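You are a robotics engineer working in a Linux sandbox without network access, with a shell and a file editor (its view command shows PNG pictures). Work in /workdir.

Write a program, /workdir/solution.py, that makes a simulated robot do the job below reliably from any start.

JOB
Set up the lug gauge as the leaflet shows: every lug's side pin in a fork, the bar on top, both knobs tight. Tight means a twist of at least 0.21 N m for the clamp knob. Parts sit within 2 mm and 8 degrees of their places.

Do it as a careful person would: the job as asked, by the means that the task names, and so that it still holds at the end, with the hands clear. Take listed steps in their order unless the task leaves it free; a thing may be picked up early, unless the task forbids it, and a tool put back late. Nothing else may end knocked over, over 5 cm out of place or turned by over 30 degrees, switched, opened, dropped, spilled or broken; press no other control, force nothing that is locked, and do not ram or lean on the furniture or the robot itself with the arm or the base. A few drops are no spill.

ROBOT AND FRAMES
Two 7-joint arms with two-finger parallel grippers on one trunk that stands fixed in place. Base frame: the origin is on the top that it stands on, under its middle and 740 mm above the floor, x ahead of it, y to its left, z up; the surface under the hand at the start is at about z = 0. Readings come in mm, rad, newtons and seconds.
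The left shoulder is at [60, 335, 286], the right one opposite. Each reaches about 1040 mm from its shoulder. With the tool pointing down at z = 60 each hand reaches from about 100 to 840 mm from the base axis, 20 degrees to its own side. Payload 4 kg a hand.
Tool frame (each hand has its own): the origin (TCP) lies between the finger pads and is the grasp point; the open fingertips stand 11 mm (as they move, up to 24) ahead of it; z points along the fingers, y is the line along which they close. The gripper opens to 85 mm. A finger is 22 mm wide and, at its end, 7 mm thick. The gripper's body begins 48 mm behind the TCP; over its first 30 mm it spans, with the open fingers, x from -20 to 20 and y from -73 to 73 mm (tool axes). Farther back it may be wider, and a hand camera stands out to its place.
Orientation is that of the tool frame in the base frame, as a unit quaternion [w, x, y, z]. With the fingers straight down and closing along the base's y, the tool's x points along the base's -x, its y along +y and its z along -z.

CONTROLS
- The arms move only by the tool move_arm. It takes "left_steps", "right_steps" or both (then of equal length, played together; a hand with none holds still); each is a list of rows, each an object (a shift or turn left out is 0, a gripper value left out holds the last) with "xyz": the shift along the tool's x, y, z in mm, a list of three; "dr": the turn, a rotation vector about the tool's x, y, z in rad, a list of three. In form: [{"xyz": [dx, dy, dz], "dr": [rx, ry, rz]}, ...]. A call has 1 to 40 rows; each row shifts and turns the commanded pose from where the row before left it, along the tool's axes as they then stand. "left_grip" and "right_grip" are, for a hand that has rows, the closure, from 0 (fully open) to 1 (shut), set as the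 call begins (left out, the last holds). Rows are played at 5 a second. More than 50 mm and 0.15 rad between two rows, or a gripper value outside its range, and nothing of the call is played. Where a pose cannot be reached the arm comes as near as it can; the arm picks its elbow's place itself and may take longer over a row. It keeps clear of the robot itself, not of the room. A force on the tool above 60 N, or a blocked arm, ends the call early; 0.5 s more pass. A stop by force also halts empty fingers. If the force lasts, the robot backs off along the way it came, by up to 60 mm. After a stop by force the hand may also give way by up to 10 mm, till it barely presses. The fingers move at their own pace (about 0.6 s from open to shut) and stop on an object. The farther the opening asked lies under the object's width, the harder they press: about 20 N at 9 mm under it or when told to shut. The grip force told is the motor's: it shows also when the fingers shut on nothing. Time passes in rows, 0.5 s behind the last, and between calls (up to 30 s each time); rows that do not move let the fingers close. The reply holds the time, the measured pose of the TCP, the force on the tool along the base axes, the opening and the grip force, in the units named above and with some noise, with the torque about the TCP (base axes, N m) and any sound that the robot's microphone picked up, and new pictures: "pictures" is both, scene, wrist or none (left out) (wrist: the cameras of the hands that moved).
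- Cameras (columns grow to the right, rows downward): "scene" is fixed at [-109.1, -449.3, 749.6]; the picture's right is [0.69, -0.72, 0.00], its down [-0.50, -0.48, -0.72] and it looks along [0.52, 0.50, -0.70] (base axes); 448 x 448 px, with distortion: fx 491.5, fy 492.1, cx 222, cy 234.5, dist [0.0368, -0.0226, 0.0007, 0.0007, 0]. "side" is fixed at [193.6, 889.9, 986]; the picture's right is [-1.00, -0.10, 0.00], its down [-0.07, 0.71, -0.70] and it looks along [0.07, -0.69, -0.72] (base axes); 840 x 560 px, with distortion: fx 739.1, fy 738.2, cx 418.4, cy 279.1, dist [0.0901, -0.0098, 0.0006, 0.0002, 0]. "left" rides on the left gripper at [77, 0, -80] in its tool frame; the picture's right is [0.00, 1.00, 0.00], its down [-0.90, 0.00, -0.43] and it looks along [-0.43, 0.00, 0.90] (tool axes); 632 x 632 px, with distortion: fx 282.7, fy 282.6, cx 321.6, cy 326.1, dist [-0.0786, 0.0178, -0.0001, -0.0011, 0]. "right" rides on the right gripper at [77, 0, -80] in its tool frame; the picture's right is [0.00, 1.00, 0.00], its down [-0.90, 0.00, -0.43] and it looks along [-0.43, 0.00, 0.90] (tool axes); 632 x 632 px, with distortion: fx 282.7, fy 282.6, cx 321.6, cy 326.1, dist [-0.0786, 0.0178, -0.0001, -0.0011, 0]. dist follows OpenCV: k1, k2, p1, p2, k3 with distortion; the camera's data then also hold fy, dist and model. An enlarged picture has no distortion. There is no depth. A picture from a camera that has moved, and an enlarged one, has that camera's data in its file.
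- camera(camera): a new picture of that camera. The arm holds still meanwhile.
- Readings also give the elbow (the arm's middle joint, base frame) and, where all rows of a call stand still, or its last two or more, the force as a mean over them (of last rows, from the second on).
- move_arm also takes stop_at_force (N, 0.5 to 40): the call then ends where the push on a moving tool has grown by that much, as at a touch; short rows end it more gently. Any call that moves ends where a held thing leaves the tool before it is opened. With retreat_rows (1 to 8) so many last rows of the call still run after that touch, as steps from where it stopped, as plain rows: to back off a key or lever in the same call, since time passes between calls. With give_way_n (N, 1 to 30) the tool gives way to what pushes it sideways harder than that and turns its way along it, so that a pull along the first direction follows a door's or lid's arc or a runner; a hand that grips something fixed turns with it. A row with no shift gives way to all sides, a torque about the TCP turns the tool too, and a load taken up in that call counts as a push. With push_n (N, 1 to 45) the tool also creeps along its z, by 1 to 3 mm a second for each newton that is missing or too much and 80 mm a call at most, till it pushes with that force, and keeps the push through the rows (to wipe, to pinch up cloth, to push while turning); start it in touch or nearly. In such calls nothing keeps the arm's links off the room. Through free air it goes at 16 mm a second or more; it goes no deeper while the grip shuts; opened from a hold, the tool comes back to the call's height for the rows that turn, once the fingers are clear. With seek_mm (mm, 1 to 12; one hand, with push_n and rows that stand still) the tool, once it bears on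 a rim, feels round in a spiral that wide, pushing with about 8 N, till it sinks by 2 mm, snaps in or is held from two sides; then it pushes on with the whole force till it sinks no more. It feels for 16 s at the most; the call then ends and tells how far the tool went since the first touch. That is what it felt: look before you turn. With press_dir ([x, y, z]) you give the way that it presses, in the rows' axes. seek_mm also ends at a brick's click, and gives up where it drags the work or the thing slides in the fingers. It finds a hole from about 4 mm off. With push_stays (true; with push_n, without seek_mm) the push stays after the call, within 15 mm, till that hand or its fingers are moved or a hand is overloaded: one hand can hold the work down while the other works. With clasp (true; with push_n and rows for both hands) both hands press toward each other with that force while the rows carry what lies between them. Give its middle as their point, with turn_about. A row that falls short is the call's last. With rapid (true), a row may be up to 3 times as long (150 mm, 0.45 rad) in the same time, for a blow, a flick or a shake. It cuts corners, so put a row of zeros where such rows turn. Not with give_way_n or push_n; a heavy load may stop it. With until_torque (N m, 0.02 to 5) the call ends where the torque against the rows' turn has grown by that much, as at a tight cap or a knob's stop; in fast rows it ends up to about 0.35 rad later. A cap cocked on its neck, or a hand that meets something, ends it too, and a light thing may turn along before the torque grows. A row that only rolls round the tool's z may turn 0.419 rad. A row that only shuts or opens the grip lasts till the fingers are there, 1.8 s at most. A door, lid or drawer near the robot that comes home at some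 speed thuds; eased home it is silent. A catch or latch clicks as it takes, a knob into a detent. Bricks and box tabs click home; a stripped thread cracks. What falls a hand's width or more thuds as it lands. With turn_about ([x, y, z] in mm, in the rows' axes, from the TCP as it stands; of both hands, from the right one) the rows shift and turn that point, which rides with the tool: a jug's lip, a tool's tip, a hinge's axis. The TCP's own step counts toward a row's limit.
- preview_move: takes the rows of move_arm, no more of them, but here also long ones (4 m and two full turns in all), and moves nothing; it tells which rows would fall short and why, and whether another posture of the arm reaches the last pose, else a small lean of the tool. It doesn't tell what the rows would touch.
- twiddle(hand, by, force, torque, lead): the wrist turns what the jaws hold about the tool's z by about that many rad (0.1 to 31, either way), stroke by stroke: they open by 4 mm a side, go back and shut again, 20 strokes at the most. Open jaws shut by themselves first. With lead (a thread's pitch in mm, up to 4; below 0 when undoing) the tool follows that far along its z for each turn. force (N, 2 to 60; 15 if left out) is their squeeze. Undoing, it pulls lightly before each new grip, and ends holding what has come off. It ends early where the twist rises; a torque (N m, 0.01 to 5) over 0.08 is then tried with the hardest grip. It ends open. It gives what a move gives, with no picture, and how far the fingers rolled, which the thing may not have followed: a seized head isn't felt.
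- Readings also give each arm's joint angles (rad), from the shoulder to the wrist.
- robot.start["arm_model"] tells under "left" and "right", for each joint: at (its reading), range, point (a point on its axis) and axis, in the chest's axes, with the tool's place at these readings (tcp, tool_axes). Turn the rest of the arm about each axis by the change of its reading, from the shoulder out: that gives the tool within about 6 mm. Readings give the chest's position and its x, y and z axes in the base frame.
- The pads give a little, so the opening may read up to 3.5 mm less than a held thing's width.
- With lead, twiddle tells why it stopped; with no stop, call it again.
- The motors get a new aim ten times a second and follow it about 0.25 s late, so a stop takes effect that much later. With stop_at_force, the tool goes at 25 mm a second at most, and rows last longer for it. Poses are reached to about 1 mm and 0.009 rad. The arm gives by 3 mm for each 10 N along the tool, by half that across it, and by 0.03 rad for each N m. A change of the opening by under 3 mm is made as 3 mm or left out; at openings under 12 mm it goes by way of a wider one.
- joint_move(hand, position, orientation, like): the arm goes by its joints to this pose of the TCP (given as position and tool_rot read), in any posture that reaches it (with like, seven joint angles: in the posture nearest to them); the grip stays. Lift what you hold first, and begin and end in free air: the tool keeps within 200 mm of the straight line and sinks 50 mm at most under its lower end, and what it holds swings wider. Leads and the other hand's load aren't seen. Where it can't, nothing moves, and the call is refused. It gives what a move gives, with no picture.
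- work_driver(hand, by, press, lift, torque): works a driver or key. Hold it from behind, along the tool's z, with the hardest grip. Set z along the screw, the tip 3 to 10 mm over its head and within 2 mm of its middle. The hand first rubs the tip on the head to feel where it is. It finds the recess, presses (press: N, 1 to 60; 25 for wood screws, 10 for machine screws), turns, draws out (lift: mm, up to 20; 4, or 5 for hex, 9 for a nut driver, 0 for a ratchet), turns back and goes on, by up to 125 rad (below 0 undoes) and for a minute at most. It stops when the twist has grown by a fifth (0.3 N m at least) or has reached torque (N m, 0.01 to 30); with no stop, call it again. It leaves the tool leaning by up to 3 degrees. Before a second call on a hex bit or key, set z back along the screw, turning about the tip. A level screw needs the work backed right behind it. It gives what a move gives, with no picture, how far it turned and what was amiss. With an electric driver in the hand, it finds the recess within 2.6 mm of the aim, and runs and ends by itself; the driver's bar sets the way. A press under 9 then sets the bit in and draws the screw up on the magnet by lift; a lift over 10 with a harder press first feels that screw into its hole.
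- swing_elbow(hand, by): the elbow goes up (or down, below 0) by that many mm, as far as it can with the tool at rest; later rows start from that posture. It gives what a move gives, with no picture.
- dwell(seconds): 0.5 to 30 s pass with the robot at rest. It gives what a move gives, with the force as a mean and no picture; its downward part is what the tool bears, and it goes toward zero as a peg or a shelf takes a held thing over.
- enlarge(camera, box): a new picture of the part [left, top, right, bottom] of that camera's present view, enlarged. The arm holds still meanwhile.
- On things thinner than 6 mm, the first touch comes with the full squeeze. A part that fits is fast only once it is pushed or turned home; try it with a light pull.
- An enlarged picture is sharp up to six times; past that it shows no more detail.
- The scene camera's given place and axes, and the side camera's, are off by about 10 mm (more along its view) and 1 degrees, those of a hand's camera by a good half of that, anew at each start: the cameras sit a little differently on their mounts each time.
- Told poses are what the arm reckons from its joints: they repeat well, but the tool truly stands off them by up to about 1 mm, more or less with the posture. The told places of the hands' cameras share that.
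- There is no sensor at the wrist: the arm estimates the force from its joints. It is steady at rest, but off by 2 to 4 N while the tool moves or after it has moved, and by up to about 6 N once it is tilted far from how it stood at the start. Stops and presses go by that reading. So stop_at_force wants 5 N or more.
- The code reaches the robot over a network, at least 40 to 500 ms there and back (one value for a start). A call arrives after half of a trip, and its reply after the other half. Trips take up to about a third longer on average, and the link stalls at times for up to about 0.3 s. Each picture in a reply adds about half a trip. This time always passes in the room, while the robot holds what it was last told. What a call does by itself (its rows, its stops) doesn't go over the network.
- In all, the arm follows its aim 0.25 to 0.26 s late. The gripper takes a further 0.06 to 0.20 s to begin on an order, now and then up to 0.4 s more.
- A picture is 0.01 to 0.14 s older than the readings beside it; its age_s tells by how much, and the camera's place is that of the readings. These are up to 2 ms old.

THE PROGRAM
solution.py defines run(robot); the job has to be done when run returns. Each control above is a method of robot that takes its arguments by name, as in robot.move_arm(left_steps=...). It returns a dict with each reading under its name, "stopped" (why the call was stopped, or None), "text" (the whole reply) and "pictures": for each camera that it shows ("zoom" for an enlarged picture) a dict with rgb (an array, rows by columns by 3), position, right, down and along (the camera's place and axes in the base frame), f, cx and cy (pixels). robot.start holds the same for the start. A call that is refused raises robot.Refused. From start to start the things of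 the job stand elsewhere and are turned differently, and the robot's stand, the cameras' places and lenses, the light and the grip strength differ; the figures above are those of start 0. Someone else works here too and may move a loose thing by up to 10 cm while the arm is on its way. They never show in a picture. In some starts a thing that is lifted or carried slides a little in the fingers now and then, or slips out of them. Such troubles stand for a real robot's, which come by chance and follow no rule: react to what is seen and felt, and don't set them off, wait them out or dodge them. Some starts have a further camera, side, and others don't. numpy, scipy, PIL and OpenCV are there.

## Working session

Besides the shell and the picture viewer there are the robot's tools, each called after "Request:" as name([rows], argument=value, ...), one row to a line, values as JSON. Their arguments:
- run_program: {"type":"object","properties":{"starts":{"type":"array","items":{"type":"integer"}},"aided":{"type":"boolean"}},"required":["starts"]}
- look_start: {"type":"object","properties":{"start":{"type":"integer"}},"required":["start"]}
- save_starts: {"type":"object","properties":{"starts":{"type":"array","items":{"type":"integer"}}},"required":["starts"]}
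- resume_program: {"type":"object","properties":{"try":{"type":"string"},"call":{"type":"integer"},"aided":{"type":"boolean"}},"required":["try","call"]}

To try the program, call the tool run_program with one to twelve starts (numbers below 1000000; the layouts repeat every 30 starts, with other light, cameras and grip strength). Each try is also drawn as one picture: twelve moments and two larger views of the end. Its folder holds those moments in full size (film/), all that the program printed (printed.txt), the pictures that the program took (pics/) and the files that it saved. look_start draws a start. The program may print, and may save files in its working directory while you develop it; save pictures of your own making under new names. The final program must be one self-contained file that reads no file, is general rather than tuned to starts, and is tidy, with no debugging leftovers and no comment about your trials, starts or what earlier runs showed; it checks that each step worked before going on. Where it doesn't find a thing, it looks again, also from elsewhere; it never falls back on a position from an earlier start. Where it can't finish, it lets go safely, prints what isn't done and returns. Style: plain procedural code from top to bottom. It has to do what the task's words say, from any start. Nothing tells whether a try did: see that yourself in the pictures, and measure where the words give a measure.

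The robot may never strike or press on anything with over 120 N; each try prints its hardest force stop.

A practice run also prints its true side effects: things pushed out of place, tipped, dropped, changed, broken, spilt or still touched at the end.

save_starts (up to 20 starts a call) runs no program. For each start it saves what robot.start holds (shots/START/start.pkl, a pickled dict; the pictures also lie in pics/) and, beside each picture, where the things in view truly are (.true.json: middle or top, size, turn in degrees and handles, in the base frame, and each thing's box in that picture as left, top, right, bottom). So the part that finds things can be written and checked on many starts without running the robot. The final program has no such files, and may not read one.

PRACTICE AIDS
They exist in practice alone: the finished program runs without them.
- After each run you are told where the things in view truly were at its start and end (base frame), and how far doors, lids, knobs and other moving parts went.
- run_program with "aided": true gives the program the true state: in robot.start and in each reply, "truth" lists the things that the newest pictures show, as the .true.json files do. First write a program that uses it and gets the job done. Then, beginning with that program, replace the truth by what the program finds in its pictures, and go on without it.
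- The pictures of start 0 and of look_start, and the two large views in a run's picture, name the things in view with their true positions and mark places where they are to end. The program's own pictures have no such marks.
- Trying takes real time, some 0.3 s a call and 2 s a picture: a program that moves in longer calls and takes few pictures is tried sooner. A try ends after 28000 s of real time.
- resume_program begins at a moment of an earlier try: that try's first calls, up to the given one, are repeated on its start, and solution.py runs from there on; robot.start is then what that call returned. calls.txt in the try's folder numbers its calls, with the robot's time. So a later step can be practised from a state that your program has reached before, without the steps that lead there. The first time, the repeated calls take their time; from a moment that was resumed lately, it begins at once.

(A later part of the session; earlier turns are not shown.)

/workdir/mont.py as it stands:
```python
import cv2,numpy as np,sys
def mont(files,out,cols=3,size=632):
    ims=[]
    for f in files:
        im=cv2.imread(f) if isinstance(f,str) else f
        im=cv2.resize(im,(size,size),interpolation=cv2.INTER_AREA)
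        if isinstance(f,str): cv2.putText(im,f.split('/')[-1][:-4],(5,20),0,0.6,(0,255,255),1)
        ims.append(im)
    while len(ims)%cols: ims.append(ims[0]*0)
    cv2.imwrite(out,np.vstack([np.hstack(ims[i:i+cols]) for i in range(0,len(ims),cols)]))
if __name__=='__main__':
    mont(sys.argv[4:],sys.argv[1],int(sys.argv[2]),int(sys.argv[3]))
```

Request:
resume_program(try="012_start3", call=249)

```text
start 3: the program ran to its end; ended at 648 s after 26 calls; force stops 0; side effects: none; picture: runs/015_start3/film.png
truly, at the start (base frame, mm): gauge base middle [383.0, -3.0, 42.0], turned -92.0 degrees; plated lug middle [443.0, 171.0, 22.0], turned -23.0 degrees; plated lug middle [315.0, 162.0, 18.0], turned -175.0 degrees; plated lug middle [389.0, 198.0, 22.0], turned 174.0 degrees; nest block middle [278.0, 75.0, 20.0], turned -92.0 degrees; plated lug middle [428.0, -209.0, 22.0], turned -168.0 degrees; plated lug middle [363.0, -207.0, 22.0], turned 158.0 degrees; plated lug middle [308.0, -178.0, 22.0], turned 0.0 degrees; nest block middle [273.0, -74.0, 20.0], turned -92.0 degrees; gauge bar middle [470.0, -6.0, 23.0], turned -92.0 degrees; clamp knob middle [347.0, 345.0, 8.0], turned -104.0 degrees; clamp knob middle [307.0, -270.0, 18.0], turned -83.0 degrees; gauge leaflet middle [620.0, -20.0, 133.0], turned -90.0 degrees; gauge kit board middle [358.0, -2.0, 9.0], turned -92.0 degrees
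truly, at the end (base frame, mm): gauge base middle [383.0, -3.0, 42.0], turned -92.0 degrees; plated lug middle [384.0, 18.0, 46.0], turned 178.0 degrees; plated lug middle [386.0, 85.0, 46.0], turned 178.0 degrees; plated lug middle [386.0, 51.0, 46.0], turned 178.0 degrees; nest block middle [383.0, 52.0, 36.0], turned -92.0 degrees; plated lug middle [383.0, -24.0, 46.0], turned 178.0 degrees; plated lug middle [382.0, -57.0, 46.0], turned 178.0 degrees; plated lug middle [381.0, -90.0, 46.0], turned 178.0 degrees; nest block middle [379.0, -58.0, 36.0], turned -92.0 degrees; gauge bar middle [392.0, -3.0, 62.0], turned -92.0 degrees; clamp knob middle [347.0, 345.0, 8.0], turned -104.0 degrees; clamp knob middle [396.0, 125.0, 65.0], turned -65.0 degrees; gauge kit board middle [358.0, -2.0, 9.0], turned -92.0 degrees; gauge leaflet middle [620.0, -20.0, 133.0], turned -90.0 degrees; white tray middle [605.0, 530.0, 15.0], turned -90.0 degrees
```

```bash
cd /workdir && cat runs/015_start3/log.txt | tr -s ' '; python -c "
from mont import mont; import glob
f=sorted(glob.glob('runs/015_start3/d*.jpg'))
mont(f[3:],'pics/a.png',4,400)"
```

```text
close knob right [ 307.2 -269.7 10.2 7.2 1.2] 0.66
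plan right 0.7 pitch 0 tcp [ 0. 0. 29.6] twist -1.43 -1.23 span 257.0
pregrasp [-0.61 0.06 0.14] [-0.77 0.62 -0.33] 0.72
 press [ 0.21 -0.38 -0.67] [ 2. 2. -1.] [1.5, -0.4, 0.5]
grip 28.8 38.3 [2.6, -1.0, 0.8]
hover 40 held [-0.22 0.07 0.37] [0.14 0.41 0.02] 0.73 base [-1.37 -0.64 -0.35] 0.04 0.43 28.8
hover 19 held [-0.07 -0.01 0.09] [ 0.05 -0.24 -0. ] 0.71 base [-0.18 0.1 0.21] -0.04 0.52 28.8
 settle [-0.09 0.03 0. ] [-2. -1. 0.]
mark knob 265 d 5
 press [ 0.19 -0.78 -1.4 ] [ 4. -2. 0.] [0.2, 0.2, 2.8]
touch [ 0.2 -0.76 -7.4 ] [ 0. -0. 0.] [0.2, 0.2, 2.8] [0.09, 0.29, 0.02] 28.8 -1.169
tw [ 0.2 -0.76 -6.7 ] [-0. -0. -0.28] [2.5, 1.5, -1.5] [-0.24, 0.38, -0.04] 44.0 -0.932
['time_s: 430.2', 'fingers rolled: 6.004', 'strokes: 4']
tw [ 0.11 -1.06 -4. ] [-0.01 0. 2.17] [-0.2, -0.4, -1.0] [0.14, 0.02, 0.11] 44.0 -2.997
['time_s: 493.6', 'fingers rolled: 15.01', 'strokes: 6']
tw [-0.06 -0.92 -1.3 ] [-0. 0.01 2.18] [-0.3, -0.6, -1.2] [0.21, -0.13, -0.12] 44.0 -3.007
['time_s: 567.4', 'fingers rolled: 15.708', 'strokes: 6']
tw [ 1.11 -0.86 1.5 ] [-0. -0. 0.07] [1.2, 0.4, -1.5] [0.08, 0.19, 0.14] 44.0 -1.187
['time_s: 647.2', 'fingers rolled: 13.491', 'strokes: 7', 'stopped: the twist at the wrist rose to the torque asked for']
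END 275 calls 551 s real 2 s cpu
```

```bash
cd /workdir && ls && wc -l src/*.py
```

```text
build.py
bund.py
cad.py
cal_all.py
col1.py
col2.py
data
dev.py
e1.py
e2.py
ex1.py
ex2.py
ex3.py
ex4.py
f1.pkl
f1.py
f2.py
f3.pkl
f3.py
f4.pkl
f4.py
f5.pkl
f5.py
f6.py
f7.pkl
f7.py
g1.py
h1.py
h2.py
h3.py
lib0.py
mont.py
pics
runs
shots
solution.py
src
start0
t1.py
t2.py
t3.py
t4.py
t5.py
t6.py
t7.py
t8.py
tl.py
vis.py
  109 src/a_geo.py
   92 src/b_models.py
  205 src/c_vis.py
   44 src/d_find.py
  181 src/e_arm.py
  142 src/f_survey.py
  117 src/g_plan.py
  197 src/h_job.py
   45 src/z_dev.py
 1132 total
```

```bash
cd /workdir && cat src/a_geo.py src/b_models.py
```

```text
from functools import lru_cache

import cv2
import numpy as np
from scipy.spatial import ConvexHull
from scipy.spatial.transform import Rotation

inv, norm = np.linalg.inv, np.linalg.norm


# ---------------------------------------------------------------- frames

def frame(R=np.eye(3), p=(0, 0, 0)):
    T = np.eye(4)
    T[:3, :3], T[:3, 3] = R, p
    return T


def turn(v):
    return Rotation.from_rotvec(v).as_matrix()


def rotvec(R):
    return Rotation.from_matrix(R[:3, :3]).as_rotvec()


def at(x=0.0, y=0.0, z=0.0, yaw=0.0):
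    return frame(turn([0, 0, yaw]), (x, y, z))


def step_of(v):
    return frame(turn(v[3:6]), v[:3])


def put(T, P):
    return np.asarray(P, float) @ T[:3, :3].T + T[:3, 3]


def bearing(v):
    return np.arctan2(v[1], v[0])


def wrap(a):
    return (a + np.pi) % (2 * np.pi) - np.pi


def tilt_of(T):
    return np.arccos(np.clip(T[2, 2], -1, 1))


def grid(*axes):
    return np.stack(np.meshgrid(*axes, indexing='ij'), -1).reshape(-1, len(axes)).astype(float)


# ---------------------------------------------------------------- shapes

def box(x0, x1, y0, y1, z0, z1):
    return grid((x0, x1), (y0, y1), (z0, z1))


def lathe(x, y, profile, sides=16):
    a = np.arange(sides) * 2 * np.pi / sides
    return np.vstack([np.c_[x + r * np.cos(a), y + r * np.sin(a), np.full(sides, z)] for r, z in profile])


def make_body(solids):
    """A union of convex solids, each given by its corners."""
    planes = [np.unique(ConvexHull(s).equations.round(5), axis=0) for s in solids]
    corners = np.vstack(solids)
    mid = (corners.min(0) + corners.max(0)) / 2
    return {'solids': solids, 'planes': np.vstack(planes), 'first': np.cumsum([0] + [len(p) for p in planes[:-1]]),
            'corners': corners, 'mid': mid, 'radius': norm(corners - mid, axis=1).max()}


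def gap_to(body, P):
    """About how far each point lies outside the body."""
    d = P @ body['planes'][:, :3].T + body['planes'][:, 3]
    return np.maximum.reduceat(d, body['first'], axis=1).min(axis=1)


def hidden(body, P, eye, margin=-0.08):
    """Which of the points the body hides from the eye (all in the body's frame)."""
    s = P @ body['planes'][:, :3].T + body['planes'][:, 3] - margin
    d = (eye - P) @ body['planes'][:, :3].T + 1e-9
    enter = np.maximum.reduceat(np.where(d < 0, -s / d, 0), body['first'], axis=1)
    leave = np.minimum.reduceat(np.where(d > 0, -s / d, 1), body['first'], axis=1)
    return (np.maximum(enter, 0) < leave).any(axis=1)


def make_model(solids, holes=(), spacing=1.0):
    """A body with points along its edges; holes are rims (x, y, z, radius, 1 on top or -1 below)."""
    model, rows = make_body(solids), []
    for corners in solids:
        hull = ConvexHull(corners)
        for i, near in enumerate(hull.neighbors):
            for c, j in enumerate(near):
                n1, n2 = hull.equations[i, :3], hull.equations[j, :3]
                if j > i and n1 @ n2 < 0.9999:
                    a, b = corners[np.delete(hull.simplices[i], c)]
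                    n = max(1, round(norm(b - a) / spacing))
                    rows += [np.r_[a + (b - a) * (m + 0.5) / n, (b - a) / norm(b - a), n1, n2] for m in range(n)]
    for x, y, z, r, side in holes:
        for a in np.linspace(0, 2 * np.pi, max(16, round(9 * r / spacing)), endpoint=False):
            rows.append([x + r * np.cos(a), y + r * np.sin(a), z, -np.sin(a), np.cos(a), 0, 0, 0, side, 0, 0, side])
    P, T, N1, N2 = np.split(np.array(rows), 4, axis=1)
    free = (gap_to(model, P + 0.15 * N1 - 0.05 * N2) > 0) & (gap_to(model, P + 0.15 * N2 - 0.05 * N1) > 0)
    bend = (N1 * N2).sum(1)
    model.update(P=P[free], T=T[free], N1=N1[free], N2=N2[free], sharp=((bend < 0.75) | (bend > 0.9999))[free])
    return model


# ---------------------------------------------------------------- the kit's parts and the gripper (mm)

STUD_X, STUD_Y, STUD_TOP = 128.0, 9.0, 48.0
NESTS = np.array([-38.0, -5.0, 28.0])
BLOCK_SIDE = {'red': -1, 'white': 1}
LUG_SIDE = {'gold': -1, 'black': 1}


def board_model():
    """Origin in the middle of the top; y points away from the label."""
    pads = [box(x - 24, x + 24, y - 24, y + 24, 0, 4) for x in (-200, 200) for y in (-49.2, 12.8, 74.8)]
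    rests = [box(x - 3, x + 3, 97, 127, 0, 8) for x in (-75, 75)]
    return make_model([box(-329.3, 329.3, -139.3, 139.3, -10, 0)] + pads + rests, spacing=5)


def base_model():
    """Origin in the middle of the top; the dowels stand toward -y."""
    dowels = [lathe(x, -20, [(3, 0), (3, 5.2), (1.6, 8.9)], 12) for x in (-81, -29, 21, 89)]
    studs = [lathe(x, STUD_Y, [(4, 0), (4, STUD_TOP - 2), (3.1, STUD_TOP)]) for x in (-STUD_X, STUD_X)]
    return make_model([box(-144.4, 144.4, -35.5, 35.5, -16, 0)] + dowels + studs, spacing=2)


def block_model(side):
    """Origin in the middle of the bottom; three nests, each with a peg, two rails and a fork."""
    solids = [box(-52, 52, -24.5, 24.5, 0, 12)]
    rail = ((5.8, 12), (8.65, 12), (5.8, 13.75), (6.87, 15.13), (8.65, 15.13))
    prong = grid((2.72, 5.08), (12, 19.5))
    for x in side * NESTS:
        solids.append(lathe(x, -6, [(2, 12), (2, 15.7), (1, 17.57)], 12))
        for k in (-1, 1):
            solids.append(np.array([[x + k * a, y, z] for y in (0.5, 16.55) for a, z in rail]))
            solids.append(np.array([[x + side * a, 11.5 + k * y, z] for a in (11.1, 14.9) for y, z in prong]))
    return make_model(solids, [(k * (30 + 4 * side), -17.5, 12, 3.32, 1) for k in (-1, 1)], 1.5)


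def lug_model(side):
    """Origin under the middle of the cube; the tongue points along x, the side pin along side * y."""
    def side_pin(profile):
        return lathe(0, 6.63, profile, 12)[:, [0, 2, 1]] * [1, side, 1]
    tongue = np.vstack([box(0, 1, -5.5, 5.5, 0, 2.4), lathe(17.55, 0, [(5.5, 0), (5.5, 2.4)])])
    solids = [box(-5, 5, -5.5, 5.5, 0, 11.2), tongue, lathe(0, 0, [(1.8, 11), (1.8, 15.4), (1.3, 15.9)], 12),
              side_pin([(1.95, 4), (1.95, 14.7), (1.45, 15.2)]), side_pin([(2.6, 4), (2.6, 8)])]
    return make_model(solids, [(17.55, 0, 2.4, 2.32, 1), (17.55, 0, 0, 2.32, -1)], 0.7)


def bar_model():
    """Origin in the middle of the bottom."""
    holes = [(k * STUD_X, 0, 10, 4.16, 1) for k in (-1, 1)]
    holes += [(k * (55 + x), 0, 10, 2.5, 1) for k in (-1, 1) for x in NESTS]
    return make_model([box(-140, 140, -9, 9, 0, 10)], holes, 2)


def knob_model():
    """Origin under the hub; twelve flats."""
    solids = [lathe(0, 0, [(14.9, 5), (14.9, 15)], 12), lathe(0, 0, [(8, 0), (8, 5)], 12)]
    return make_model(solids, [(0, 0, 15, 4.36, 1), (0, 0, 0, 4.36, -1)], 0.8)


def tip_z(width):
    """How far the fingertips stand ahead of the TCP at this opening."""
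    return np.sqrt(57.15 ** 2 - (width / 2 - 5.5) ** 2) - 32.85


def pad_corners(side):
    """A finger's pad, with the origin at the tip of its inner face."""
    rim = [(6.1 + 4.9 * np.cos(a), 4.9 * np.sin(a) - 4.9) for a in np.linspace(0, np.pi / 2, 5)] + [(11, -37.5)]
    return np.array([[k * x, side * y, z] for x, z in rim for k in (-1, 1) for y in (0, 6.6)])


def finger_solids(width):
    """Both fingers in the tool frame: pads, the ribs behind them and the links above."""
    solids = []
    for side in (-1, 1):
        rib = np.vstack([box(-8, 8, 6, 7, -38, -6), box(-8, 8, 6, 14, -38, -16)])
        link = np.vstack([box(-14, 14, -1, 20, -50, -36), box(-19, 19, -1, 32, -72, -55)])
        solids += [s + [0, side * width / 2, tip_z(width)]
                   for s in (pad_corners(side), rib * [1, side, 1], link * [1, side, 1])]
    return solids


MODELS = {'board': board_model(), 'base': base_model(), 'bar': bar_model(), 'knob': knob_model(),
          **{kind: block_model(side) for kind, side in BLOCK_SIDE.items()},
          **{kind: lug_model(side) for kind, side in LUG_SIDE.items()}}
PADS = {side: make_model([pad_corners(side)], spacing=0.5) for side in (-1, 1)}
KNOB_HOLE = make_body([lathe(0, 0, [(4.1, -0.1), (4.1, 0.1)])])
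BOARD_PADS = make_body(MODELS['board']['solids'][1:7])


def middle(kind, T):
    return put(T, MODELS[kind]['mid'])
```

```bash
cd /workdir && cat src/e_arm.py src/h_job.py src/z_dev.py e2.py
```

```text
# ---------------------------------------------------------------- arms and their cameras

HANDS = {'left': 1, 'right': -1}
TRAVEL_Z = 130.0
FULL_WIDTH = 85.2


class Trouble(Exception):
    """A step did not work."""


def other(hand):
    return 'right' if hand == 'left' else 'left'


def upright(x, y, z, way=0.0):
    """The tool pointing down, with its camera toward the bearing way."""
    return at(x, y, z, way) @ np.diag([1.0, -1, -1, 1])


def tool_of(job, hand):
    w, x, y, z = job['now'][hand + '_tool_rot']
    return frame(Rotation.from_quat([x, y, z, w]).as_matrix(), job['now'][hand + '_position'])


def shoulder(hand):
    return np.array([60.0, 335.0 * HANDS[hand], 286.0])


def reach_of(hand, T):
    """The line from the shoulder to the wrist."""
    return T[:3, 3] - 309.5 * T[:3, 2] - shoulder(hand)


def twist_of(hand, T):
    """How far the camera is turned from facing outward, which is about what the last joint has to give."""
    way = bearing(reach_of(hand, T))
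    swing = np.cross(T[:3, 2], [0, 0, -1])
    level = turn(swing / (norm(swing) + 1e-9) * np.arccos(np.clip(-T[2, 2], -1, 1)))
    return wrap(bearing(level @ T[:3, 0]) - way)


def path(hand, A, B, twist=None):
    """Poses from A to B, a row apart, that keep off the arm's own foot and within the last joint's range."""
    start = twist_of(hand, A)
    if twist is not None:
        start = twist + wrap(start - twist)
    spin = twist_of(hand, B) - start + wrap(bearing(reach_of(hand, B)) - bearing(reach_of(hand, A)))
    lean = rotvec((turn([0, 0, spin]) @ A[:3, :3]).T @ B[:3, :3])
    least = min(norm(reach_of(hand, A)[:2]), norm(reach_of(hand, B)[:2]), 260)
    poses = []
    for t in np.linspace(0, 1, int(max(norm(B[:3, 3] - A[:3, 3]) / 35, (abs(spin) + norm(lean)) / 0.13)) + 2):
        T = frame(turn([0, 0, spin * t]) @ A[:3, :3] @ turn(lean * t), A[:3, 3] + t * (B[:3, 3] - A[:3, 3]))
        out = reach_of(hand, T)[:2]
        T[:2, 3] += out * max(0, least / norm(out) - 1)
        poses.append(T)
    return poses


def route(job, hand, stops):
    """Poses from the hand's present aim through the stops."""
    poses = [job['aim'][hand]]
    twist = -HANDS[hand] * job['now'][hand + '_joint angles'][6]
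    for B in stops:
        poses += path(hand, poses[-1], B, twist if len(poses) == 1 else None)[1:]
    return poses


def overhead(A, B):
    """The stops on the way from A to B over everything on the table."""
    return [at(z=TRAVEL_Z - T[2, 3]) @ T for T in (A, B) if T[2, 3] < TRAVEL_Z - 8] + [B]


def rows_of(poses):
    return [{'xyz': D[:3, 3].tolist(), 'dr': rotvec(D).tolist()} for D in (inv(a) @ b for a, b in zip(poses, poses[1:]))]


def follow_aim(job, hand, aim):
    """Keeps track of the commanded pose, around which the readings scatter by the arm's coarse steps."""
    T = tool_of(job, hand)
    off = inv(aim) @ T
    lost = job['now']['stopped'] or norm(off[:3, 3]) > 2.5 or norm(rotvec(off)) > 0.02
    job['aim'][hand] = T if lost else aim @ step_of(np.r_[0.3 * off[:3, 3], 0.2 * rotvec(off)])


def play(job, paths, width=None, **options):
    """Moves the hands through their poses, with the fingers going to width; tells why it stopped, if it did."""
    rows = {hand: rows_of(poses) for hand, poses in paths.items()}
    count = max(map(len, rows.values())) + 1
    if width is not None:
        options.update({hand + '_grip': float(np.clip(1 - width / FULL_WIDTH, 0, 1)) for hand in paths})
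    for k in range(0, count, 40):
        steps = {hand + '_steps': (r + [{}] * count)[k:min(count, k + 40)] for hand, r in rows.items()}
        job['now'] = job['robot'].move_arm(**steps, **options)
        if job['now']['stopped']:
            log('STOP', job['now']['stopped'], job['now']['time_s'])  # DBG
            break
    for hand, poses in paths.items():
        follow_aim(job, hand, poses[-1])
    return job['now']['stopped']


def move(job, hand, stops, width=None):
    """Through the stops in free air."""
    stopped = play(job, {hand: route(job, hand, stops)}, width)
    miss = inv(stops[-1]) @ tool_of(job, hand)
    if stopped or norm(miss[:3, 3]) > 6 or norm(rotvec(miss)) > 0.06:
        log('MISS', ypr(stops[-1]), miss[:3, 3], rotvec(miss), job['now'][hand + '_joint angles'])  # DBG
        raise Trouble(stopped or 'the arm fell short of its aim')


def travel(job, hand, goal, width=None):
    move(job, hand, overhead(job['aim'][hand], goal), width)


def settle(job, hand, goal):
    """Goes to a goal close by, and again while the tool stands too far beside it."""
    for _ in range(4):
        move(job, hand, [goal])
        off = inv(goal) @ tool_of(job, hand)
        log('  settle', off[:3, 3], (rotvec(off) * 1000).round())  # DBG
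        if norm(off[:2, 3]) < 0.65 and abs(rotvec(off)[2]) < 0.005:
            break


def press_on(job, hand, goal, force=10):
    """Straight on to the goal or till a touch; returns how far (mm) the tool then lacks."""
    way = goal[:3, 3] - job['aim'][hand][:3, 3]
    play(job, {hand: route(job, hand, [goal])}, stop_at_force=force)
    e = inv(goal) @ tool_of(job, hand)  # DBG
    log('  press', e[:3, 3], (rotvec(e) * 1000).round(), job['now'][hand + '_wrist_force'])  # DBG
    return (goal[:3, 3] - tool_of(job, hand)[:3, 3]) @ way / norm(way)


def fingers(job, hand, width):
    play(job, {hand: [job['aim'][hand]] * 3}, width)


def raise_elbow(job, hand):
    if abs(job['now'][hand + '_joint angles'][2]) > 0.4:
        job['now'] = job['robot'].swing_elbow(hand=hand, by=200)


def park(job, hand):
    spot = upright(360, 600 * HANDS[hand], 260)
    if norm(tool_of(job, hand)[:3, 3] - spot[:3, 3]) > 20:
        travel(job, hand, spot)


def take_turn(job, hand):
    """Makes room for this hand to work."""
    job['hand'] = hand
    park(job, other(hand))
    raise_elbow(job, hand)


def told_place(pic):
    return frame(np.c_[pic['right'], pic['down'], pic['along']], pic['position'])


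def view_of(job, hand, pic):
    told = told_place(pic)
    return make_view(pic, told @ job['skew'][hand], told @ inv(job['mount'][hand]), job['now'][hand + '_width'])


def enlarged(job, hand, box):
    return view_of(job, hand, job['robot'].enlarge(camera=hand, box=[int(b) for b in box])['pictures']['zoom'])


def picture(job, hand, point, radius):
    """An enlarged view of what lies within radius (mm) of the point."""
    lens = job['lens'][hand]
    C = put(inv(tool_of(job, hand) @ job['mount'][hand] @ job['skew'][hand]), point)
    r2 = (C[0] ** 2 + C[1] ** 2) / C[2] ** 2
    u = C[:2] / C[2] * (1 + lens['dist'][0] * r2 + lens['dist'][1] * r2 ** 2) * lens['f'] + [lens['cx'], lens['cy']]
    size = lens['rgb'].shape[0]
    half = int(np.clip(radius * lens['f'] / C[2], size / 12 + 1, size / 2 - 1))
    u = np.clip(u, half, size - half).astype(int)
    return enlarged(job, hand, [u[0] - half, u[1] - half, u[0] + half, u[1] + half])


# ---------------------------------------------------------------- the job

def seats():
    """The leaflet's steps in order: each part's kind and its place in the base's frame."""
    blocks = {kind: at(55 * side, -2.5, 0) for kind, side in BLOCK_SIDE.items()}
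    steps = list(blocks.items())
    for block, lug in (('red', 'gold'), ('white', 'black')):
        steps += [(lug, blocks[block] @ at(LUG_SIDE[lug] * x, 11.53, 12, -np.pi / 2)) for x in NESTS]
    return steps + [('bar', at(0, STUD_Y, 23.2))] + [('knob', at(x, STUD_Y, 33.2)) for x in (-STUD_X, STUD_X)]


def close_look(job, kind, centre):
    """Looks at a loose part from two sides; returns its place and the share of its edges found."""
    spans = {hand: norm((centre - shoulder(hand))[:2]) for hand in HANDS}
    hand = min(HANDS, key=lambda h: max(0, 250 - spans[h]) * 6 + spans[h] - 120 * (h == job['hand']))
    take_turn(job, hand)
    big, views = MODELS[kind]['radius'] > 100, []
    for side in (-1, 1):
        spot = upright(*centre[:2], 170 if big else TRAVEL_Z, bearing(centre - shoulder(hand)))
        travel(job, hand, spot @ at(np.clip(spans[hand] - 27, 215, 680) - spans[hand], 55 * side, 0), FULL_WIDTH)
        views.append(picture(job, hand, centre, MODELS[kind]['radius'] + 20))
    covers = [(MODELS['base'], job['base'], 0.0)]
    T, share = locate(kind, views, centre, 18, (0, 15) if kind in BLOCK_SIDE else (0,) if big else (0, 18, 36), covers=covers)
    if share < 0.42 and MODELS[kind]['radius'] < 30:
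        T, share = max((T, share), locate(kind, views, centre, 18, range(54, 181, 18), covers=covers), key=lambda f: f[1])
    log('close', kind, hand, ypr(T), round(share, 2))  # DBG
    dbg('close', views, [(kind, T)])  # DBG
    return T, share


def find_part(job, kind):
    """The place of the next loose part of this kind; it is taken off the list of sightings."""
    for again in range(4):
        if again:
            survey(job, [kind])
        for _ in range(min(len(job['loose'][kind]), job['missing'][kind] + 1)):
            T, share = close_look(job, kind, middle(kind, job['loose'][kind].pop(0)))
            if share > 0.36 and not is_placed(job, kind, T):
                return T
    raise Trouble(f'no {kind} part was found')


def check_hold(job, hand, way):
    if not way['width'] - 4 < job['now'][hand + '_width'] < way['width'] + 1.5:
        raise Trouble('the part is not between the fingers')


def pick(job, kind, T, plan):
    """Grips the part and lifts it; returns its place in the tool's frame."""
    hand, way = plan['hand'], plan['way']
    travel(job, hand, T @ plan['come'] @ at(z=-40), way['open'])
    view = picture(job, hand, middle(kind, T), min(MODELS[kind]['radius'] + 8, 110))
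    T0 = T  # DBG
    T, share = fit_pose(kind, [view], T, [1, 1, 0.5, 0.02, 0.02, 0.05], [1, 0.6, 0.3, 0.2, 0.15])
    log('pregrasp', T[:3, 3] - T0[:3, 3], np.degrees(rotvec(T @ inv(T0))), round(share, 2))  # DBG
    dbg('pre', [view], [(kind, T)])  # DBG
    if share < 0.3:
        raise Trouble('the part is no longer where it was')
    move(job, hand, [T @ plan['come'] @ at(z=-17)])
    if press_on(job, hand, T @ plan['come']) > 2:
        raise Trouble('the fingers met something')
    held = inv(tool_of(job, hand)) @ T
    fingers(job, hand, 0)
    log('grip', job['now'][hand + '_width'], job['now'][hand + '_finger_force'], job['now'][hand + '_wrist_force'])  # DBG
    check_hold(job, hand, way)
    move(job, hand, [at(z=25) @ job['aim'][hand]])
    axis, centre = held[:3, :3] @ way['axis'], put(held, way['centre'])
    square = turn(np.cross(axis, [0, np.sign(axis[1]), 0])) @ held[:3, :3]
    return frame(square, centre * [1, 0, 1] - square @ way['centre'])


def held_place(kind, view, held, wide):
    """The held part's place in the tool's frame, as the view shows it, and the share of its edges found."""
    T = view['tool'] @ held
    pivot = view['tool'] @ at(*middle(kind, held))
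    spread = [2, 0.3, 2, 0.01, 0.15, 0.01]
    guesses = grid([0], [0], (0, -3, 3, 6), [0], (0, -0.2, 0.2), [0]) if wide else [np.zeros(6)]
    shift, _ = max((fit_group([(kind, T)], [view], pivot, spread, [1, 0.6, 0.3], guess=g) for g in guesses), key=lambda f: f[1])
    last, share = fit_group([(kind, shift @ T)], [view], pivot, spread, [0.25, 0.15, 0.12])
    return inv(view['tool']) @ last @ shift @ T, share


def support_of(job, kind, seat):
    """What a part is lined up by, with places in the base's frame: a lug by its block, the rest by all there is."""
    if kind in LUG_SIDE:
        return [(k, T) for k, T in job['placed'] if k in BLOCK_SIDE and T[0, 3] * seat[0, 3] > 0]
    return [('base', np.eye(4))] + job['placed']


def base_place(job, kind, seat, view, base, covers):
    """The base's place as this view shows it near the seat, and the share of edges found."""
    things = [(k, base @ T) for k, T in support_of(job, kind, seat)]
    shift, share = fit_group(things, [view], at(*(base @ seat)[:3, 3]), [2, 2, 0.7, 0.002, 0.002, 0.02],
                             [1.2, 0.7, 0.4, 0.25, 0.15], covers)
    return shift @ base, share


# Heights (mm) above its seat at which a part is lined up, and the radius that the pictures take in.
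HOVERS = {'red': (24, 12), 'white': (24, 12), 'gold': (20, 8), 'black': (20, 8), 'bar': (40, 28), 'knob': (40, 19)}
SIGHTS = {'red': 75, 'white': 75, 'gold': 36, 'black': 36, 'bar': 150, 'knob': 40}


def line_up(job, kind, seat, plan, held):
    """Brings the held part just over its seat; returns the tool's pose that seats it, and the base's place."""
    hand, base = plan['hand'], job['base']
    turned = inv(base) @ plan['goal']
    turned[:3, 3] = seat[:3, 3]
    for k, lift in enumerate(HOVERS[kind]):
        goal = at(z=lift) @ base @ turned @ inv(held)
        if k:
            move(job, hand, [goal])
        else:
            travel(job, hand, goal)
        check_hold(job, hand, plan['way'])
        view = picture(job, hand, put(base @ seat, [0, 0, lift / 2 + 5]), SIGHTS[kind])
        h0, b0 = held, base  # DBG
        held, share = held_place(kind, view, held, not k)
        base, ground = base_place(job, kind, seat, view, base, [(MODELS[kind], view['tool'] @ held, 1.0)])
        log('hover', lift, 'held', middle(kind, held) - middle(kind, h0), np.degrees(rotvec(held @ inv(h0))), round(share, 2),  # DBG
            'base', (base @ seat - b0 @ seat)[:3, 3], np.degrees(rotvec(base @ inv(b0)))[2].round(2), round(ground, 2), job['now'][hand + '_width'])  # DBG
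        dbg('hover', [view], [(kind, view['tool'] @ held)] + [(k, base @ T) for k, T in support_of(job, kind, seat)])  # DBG
        if share < 0.2 or ground < 0.2:
            raise Trouble('the part or its seat is not as expected')
    return base @ turned @ inv(held), base, held


def is_seated(job, kind, seat, hand, base):
    """Whether a fresh view shows the part in its seat."""
    view = picture(job, hand, middle(kind, base @ seat), SIGHTS[kind])
    base, _ = base_place(job, kind, seat, view, base, [(MODELS[kind], base @ seat, 1.0)])
    T, share = fit_pose(kind, [view], base @ seat, [1.5, 1.5, 1.5, 0.1, 0.1, 0.1], [0.8, 0.5, 0.3, 0.2, 0.15])
    off = inv(base @ seat) @ T
    log('seated', off[:3, 3], np.degrees(rotvec(off)), round(share, 2))  # DBG
    dbg('seated', [view], [(kind, T)])  # DBG
    return share > 0.3 and norm(off[:3, 3]) < 1.4 and norm(rotvec(off)) < 0.08


def place(job, kind, seat, plan, held):
    hand = plan['hand']
    goal, base, held = line_up(job, kind, seat, plan, held)
    low = HOVERS[kind][1]
    if kind == 'knob':
        mark(job, 'knob', plan=plan, goal=goal, base=base, held=held, seat=seat)  # DBG
        raise SystemExit  # DBG
    settle(job, hand, at(z=low - 1.5) @ goal)
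    lack = press_on(job, hand, goal)
    log('lack', round(lack, 2))  # DBG
    fingers(job, hand, plan['way']['open'])
    move(job, hand, [job['aim'][hand] @ at(z=-30)])
    if not is_seated(job, kind, seat, hand, base):
        job['loose'][kind].insert(0, base @ seat)
        raise Trouble('the part did not go into its seat')


def let_go(job):
    """Opens the working hand a little and lifts it clear."""
    hand = job['hand']
    fingers(job, hand, job['now'][hand + '_width'] + 8)
    play(job, {hand: route(job, hand, [job['aim'][hand] @ at(z=-30)])})


def set_part(job, kind, seat):
    for attempt in range(4):
        try:
            T = find_part(job, kind)
            turns = {'bar': (0, np.pi), 'knob': np.arange(12) * np.pi / 6}.get(kind, (0,))
            plan = plan_carry(job, kind, T, [job['base'] @ seat @ at(yaw=a) for a in turns], 0 if kind == 'knob' else np.pi)
            if plan is None:
                raise Trouble('no grasp fits')
            place(job, kind, seat, plan, pick(job, kind, T, plan))
            job['placed'].append((kind, seat))
            job['missing'][kind] -= 1
            return
        except Trouble as trouble:
            log('TROUBLE', kind, trouble)  # DBG
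            let_go(job)
    raise Trouble(f'a {kind} part could not be set')


def run(robot):
    start = robot.start
    job = {'robot': robot, 'now': start, 'hand': 'left', 'surveys': 0, 'loose': {}, 'placed': [],
           'lens': {hand: start['pictures'][hand] for hand in HANDS}, 'skew': {hand: np.eye(4) for hand in HANDS},
           'missing': {kind: sum(k == kind for k, _ in seats()) for kind in HOLDS}}
    job['aim'] = {hand: tool_of(job, hand) for hand in HANDS}
    job['mount'] = {hand: inv(tool_of(job, hand)) @ told_place(job['lens'][hand]) for hand in HANDS}
    survey(job, HOLDS, calibrate_on_fingers(job))
    work(job)


def work(job):
    for kind, seat in seats()[len(job['placed']):]:
        mark(job, 'step')  # DBG
        log('=====', kind, job['now']['time_s'])  # DBG
        set_part(job, kind, seat)


import pickle, time, traceback
cv2.setNumThreads(1)
np.set_printoptions(precision=2, suppress=True, linewidth=200)
DEV = {'calls': 0, 'n': 0, 'ims': []}
def log(*a):
    with open('log.txt', 'a') as f: print(*a, file=f)
def ypr(T): return np.r_[T[:3, 3], np.degrees(bearing(T[:, 0])), np.degrees(tilt_of(T))].round(1)
def dbg(name, views, things):
    for v in views:
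        im = v['rgb'][..., ::-1].copy()
        for kind, T in things:
            T = inv(v['cam']) @ T; m = MODELS[kind]; i = seen_edges(m, v, T, v['covers'])
            for u in pixels(v, put(T, m['P'][i])): cv2.circle(im, tuple((u * 16).round().astype(int)), 12, (0, 255, 0), -1, cv2.LINE_AA, 4)
        DEV['n'] += 1
        cv2.imwrite(f"d{DEV['n']:03d}_{name}_{things[0][0]}.jpg", im)
        pickle.dump({'png': cv2.imencode('.png', v['rgb'])[1], 'f': v['f'], 'cx': v['c'][0], 'cy': v['c'][1], 'cam': v['cam'], 'tool': v['tool'], 'width': v['width'], 'things': things},
                    open(f"d{DEV['n']:03d}_{name}_{things[0][0]}.pkl", 'wb'))
def mark(job, name, **more):
    log('mark', name, DEV['calls'], 'd', DEV['n'])
    pickle.dump(({k: v for k, v in job.items() if k != 'robot'}, more), open(f"mark{DEV['calls']}.pkl", 'wb'))
class Counting:
    def __init__(self, robot): self._r = robot
    def __getattr__(self, k):
        a = getattr(self._r, k)
        if k in ('start', 'Refused'): return a
        def call(**kw):
            DEV['calls'] += 1
            return a(**kw)
        return call
_run = run
def run(robot):
    t = time.time()
    try:
        if RESUME:
            job, more = pickle.load(open(RESUME, 'rb')); job['robot'] = Counting(robot); DEV['calls'] = int(RESUME.split('mark')[-1][:-4])
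            (globals().get('experiment') or (lambda job: work(job)))(job, **more)
        else:
            _run(Counting(robot))
    except SystemExit:
        pass
    except Exception:
        log(traceback.format_exc()); print(traceback.format_exc()[-300:])
    log('END', DEV['calls'], 'calls', round(time.time() - t), 's real', round(time.process_time()), 's cpu')
def experiment(job):
    job['aim']={h:tool_of(job,h) for h in HANDS}
    kind,seat=seats()[9]
    T=find_part(job,kind)
    plan=plan_carry(job,kind,T,[job['base']@seat@at(yaw=a) for a in np.arange(12)*np.pi/6],0)
    h=plan['hand']; held=pick(job,kind,T,plan)
    goal,base,held=line_up(job,kind,seat,plan,held)
    settle(job,h,at(z=17)@goal)
    mark(job,'knob',goal=goal,base=base,held=held,seat=seat,h=h)
    def state(n):
        e=inv(goal)@tool_of(job,h); log(n,e[:3,3],rotvec(e),job['now'][h+'_wrist_force'],job['now'][h+'_ft_torque'],job['now'][h+'_width'],job['now'][h+'_joint angles'][6])
    press_on(job,h,at(z=6)@goal,8); state('touch')
    dbg('k',[picture(job,h,middle(kind,base@seat),40)],[(kind,tool_of(job,h)@held)])
    for by in (6,31,31,31):
        job['now']=job['robot'].twiddle(hand=h,by=by,lead=1.25,torque=0.35); state('tw')
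        log([l for l in job['now']['text'].split('\n') if not l.startswith(('left_','right_','chest'))])
        dbg('k',[picture(job,h,middle(kind,base@seat),40)],[(kind,base@seat)])
```

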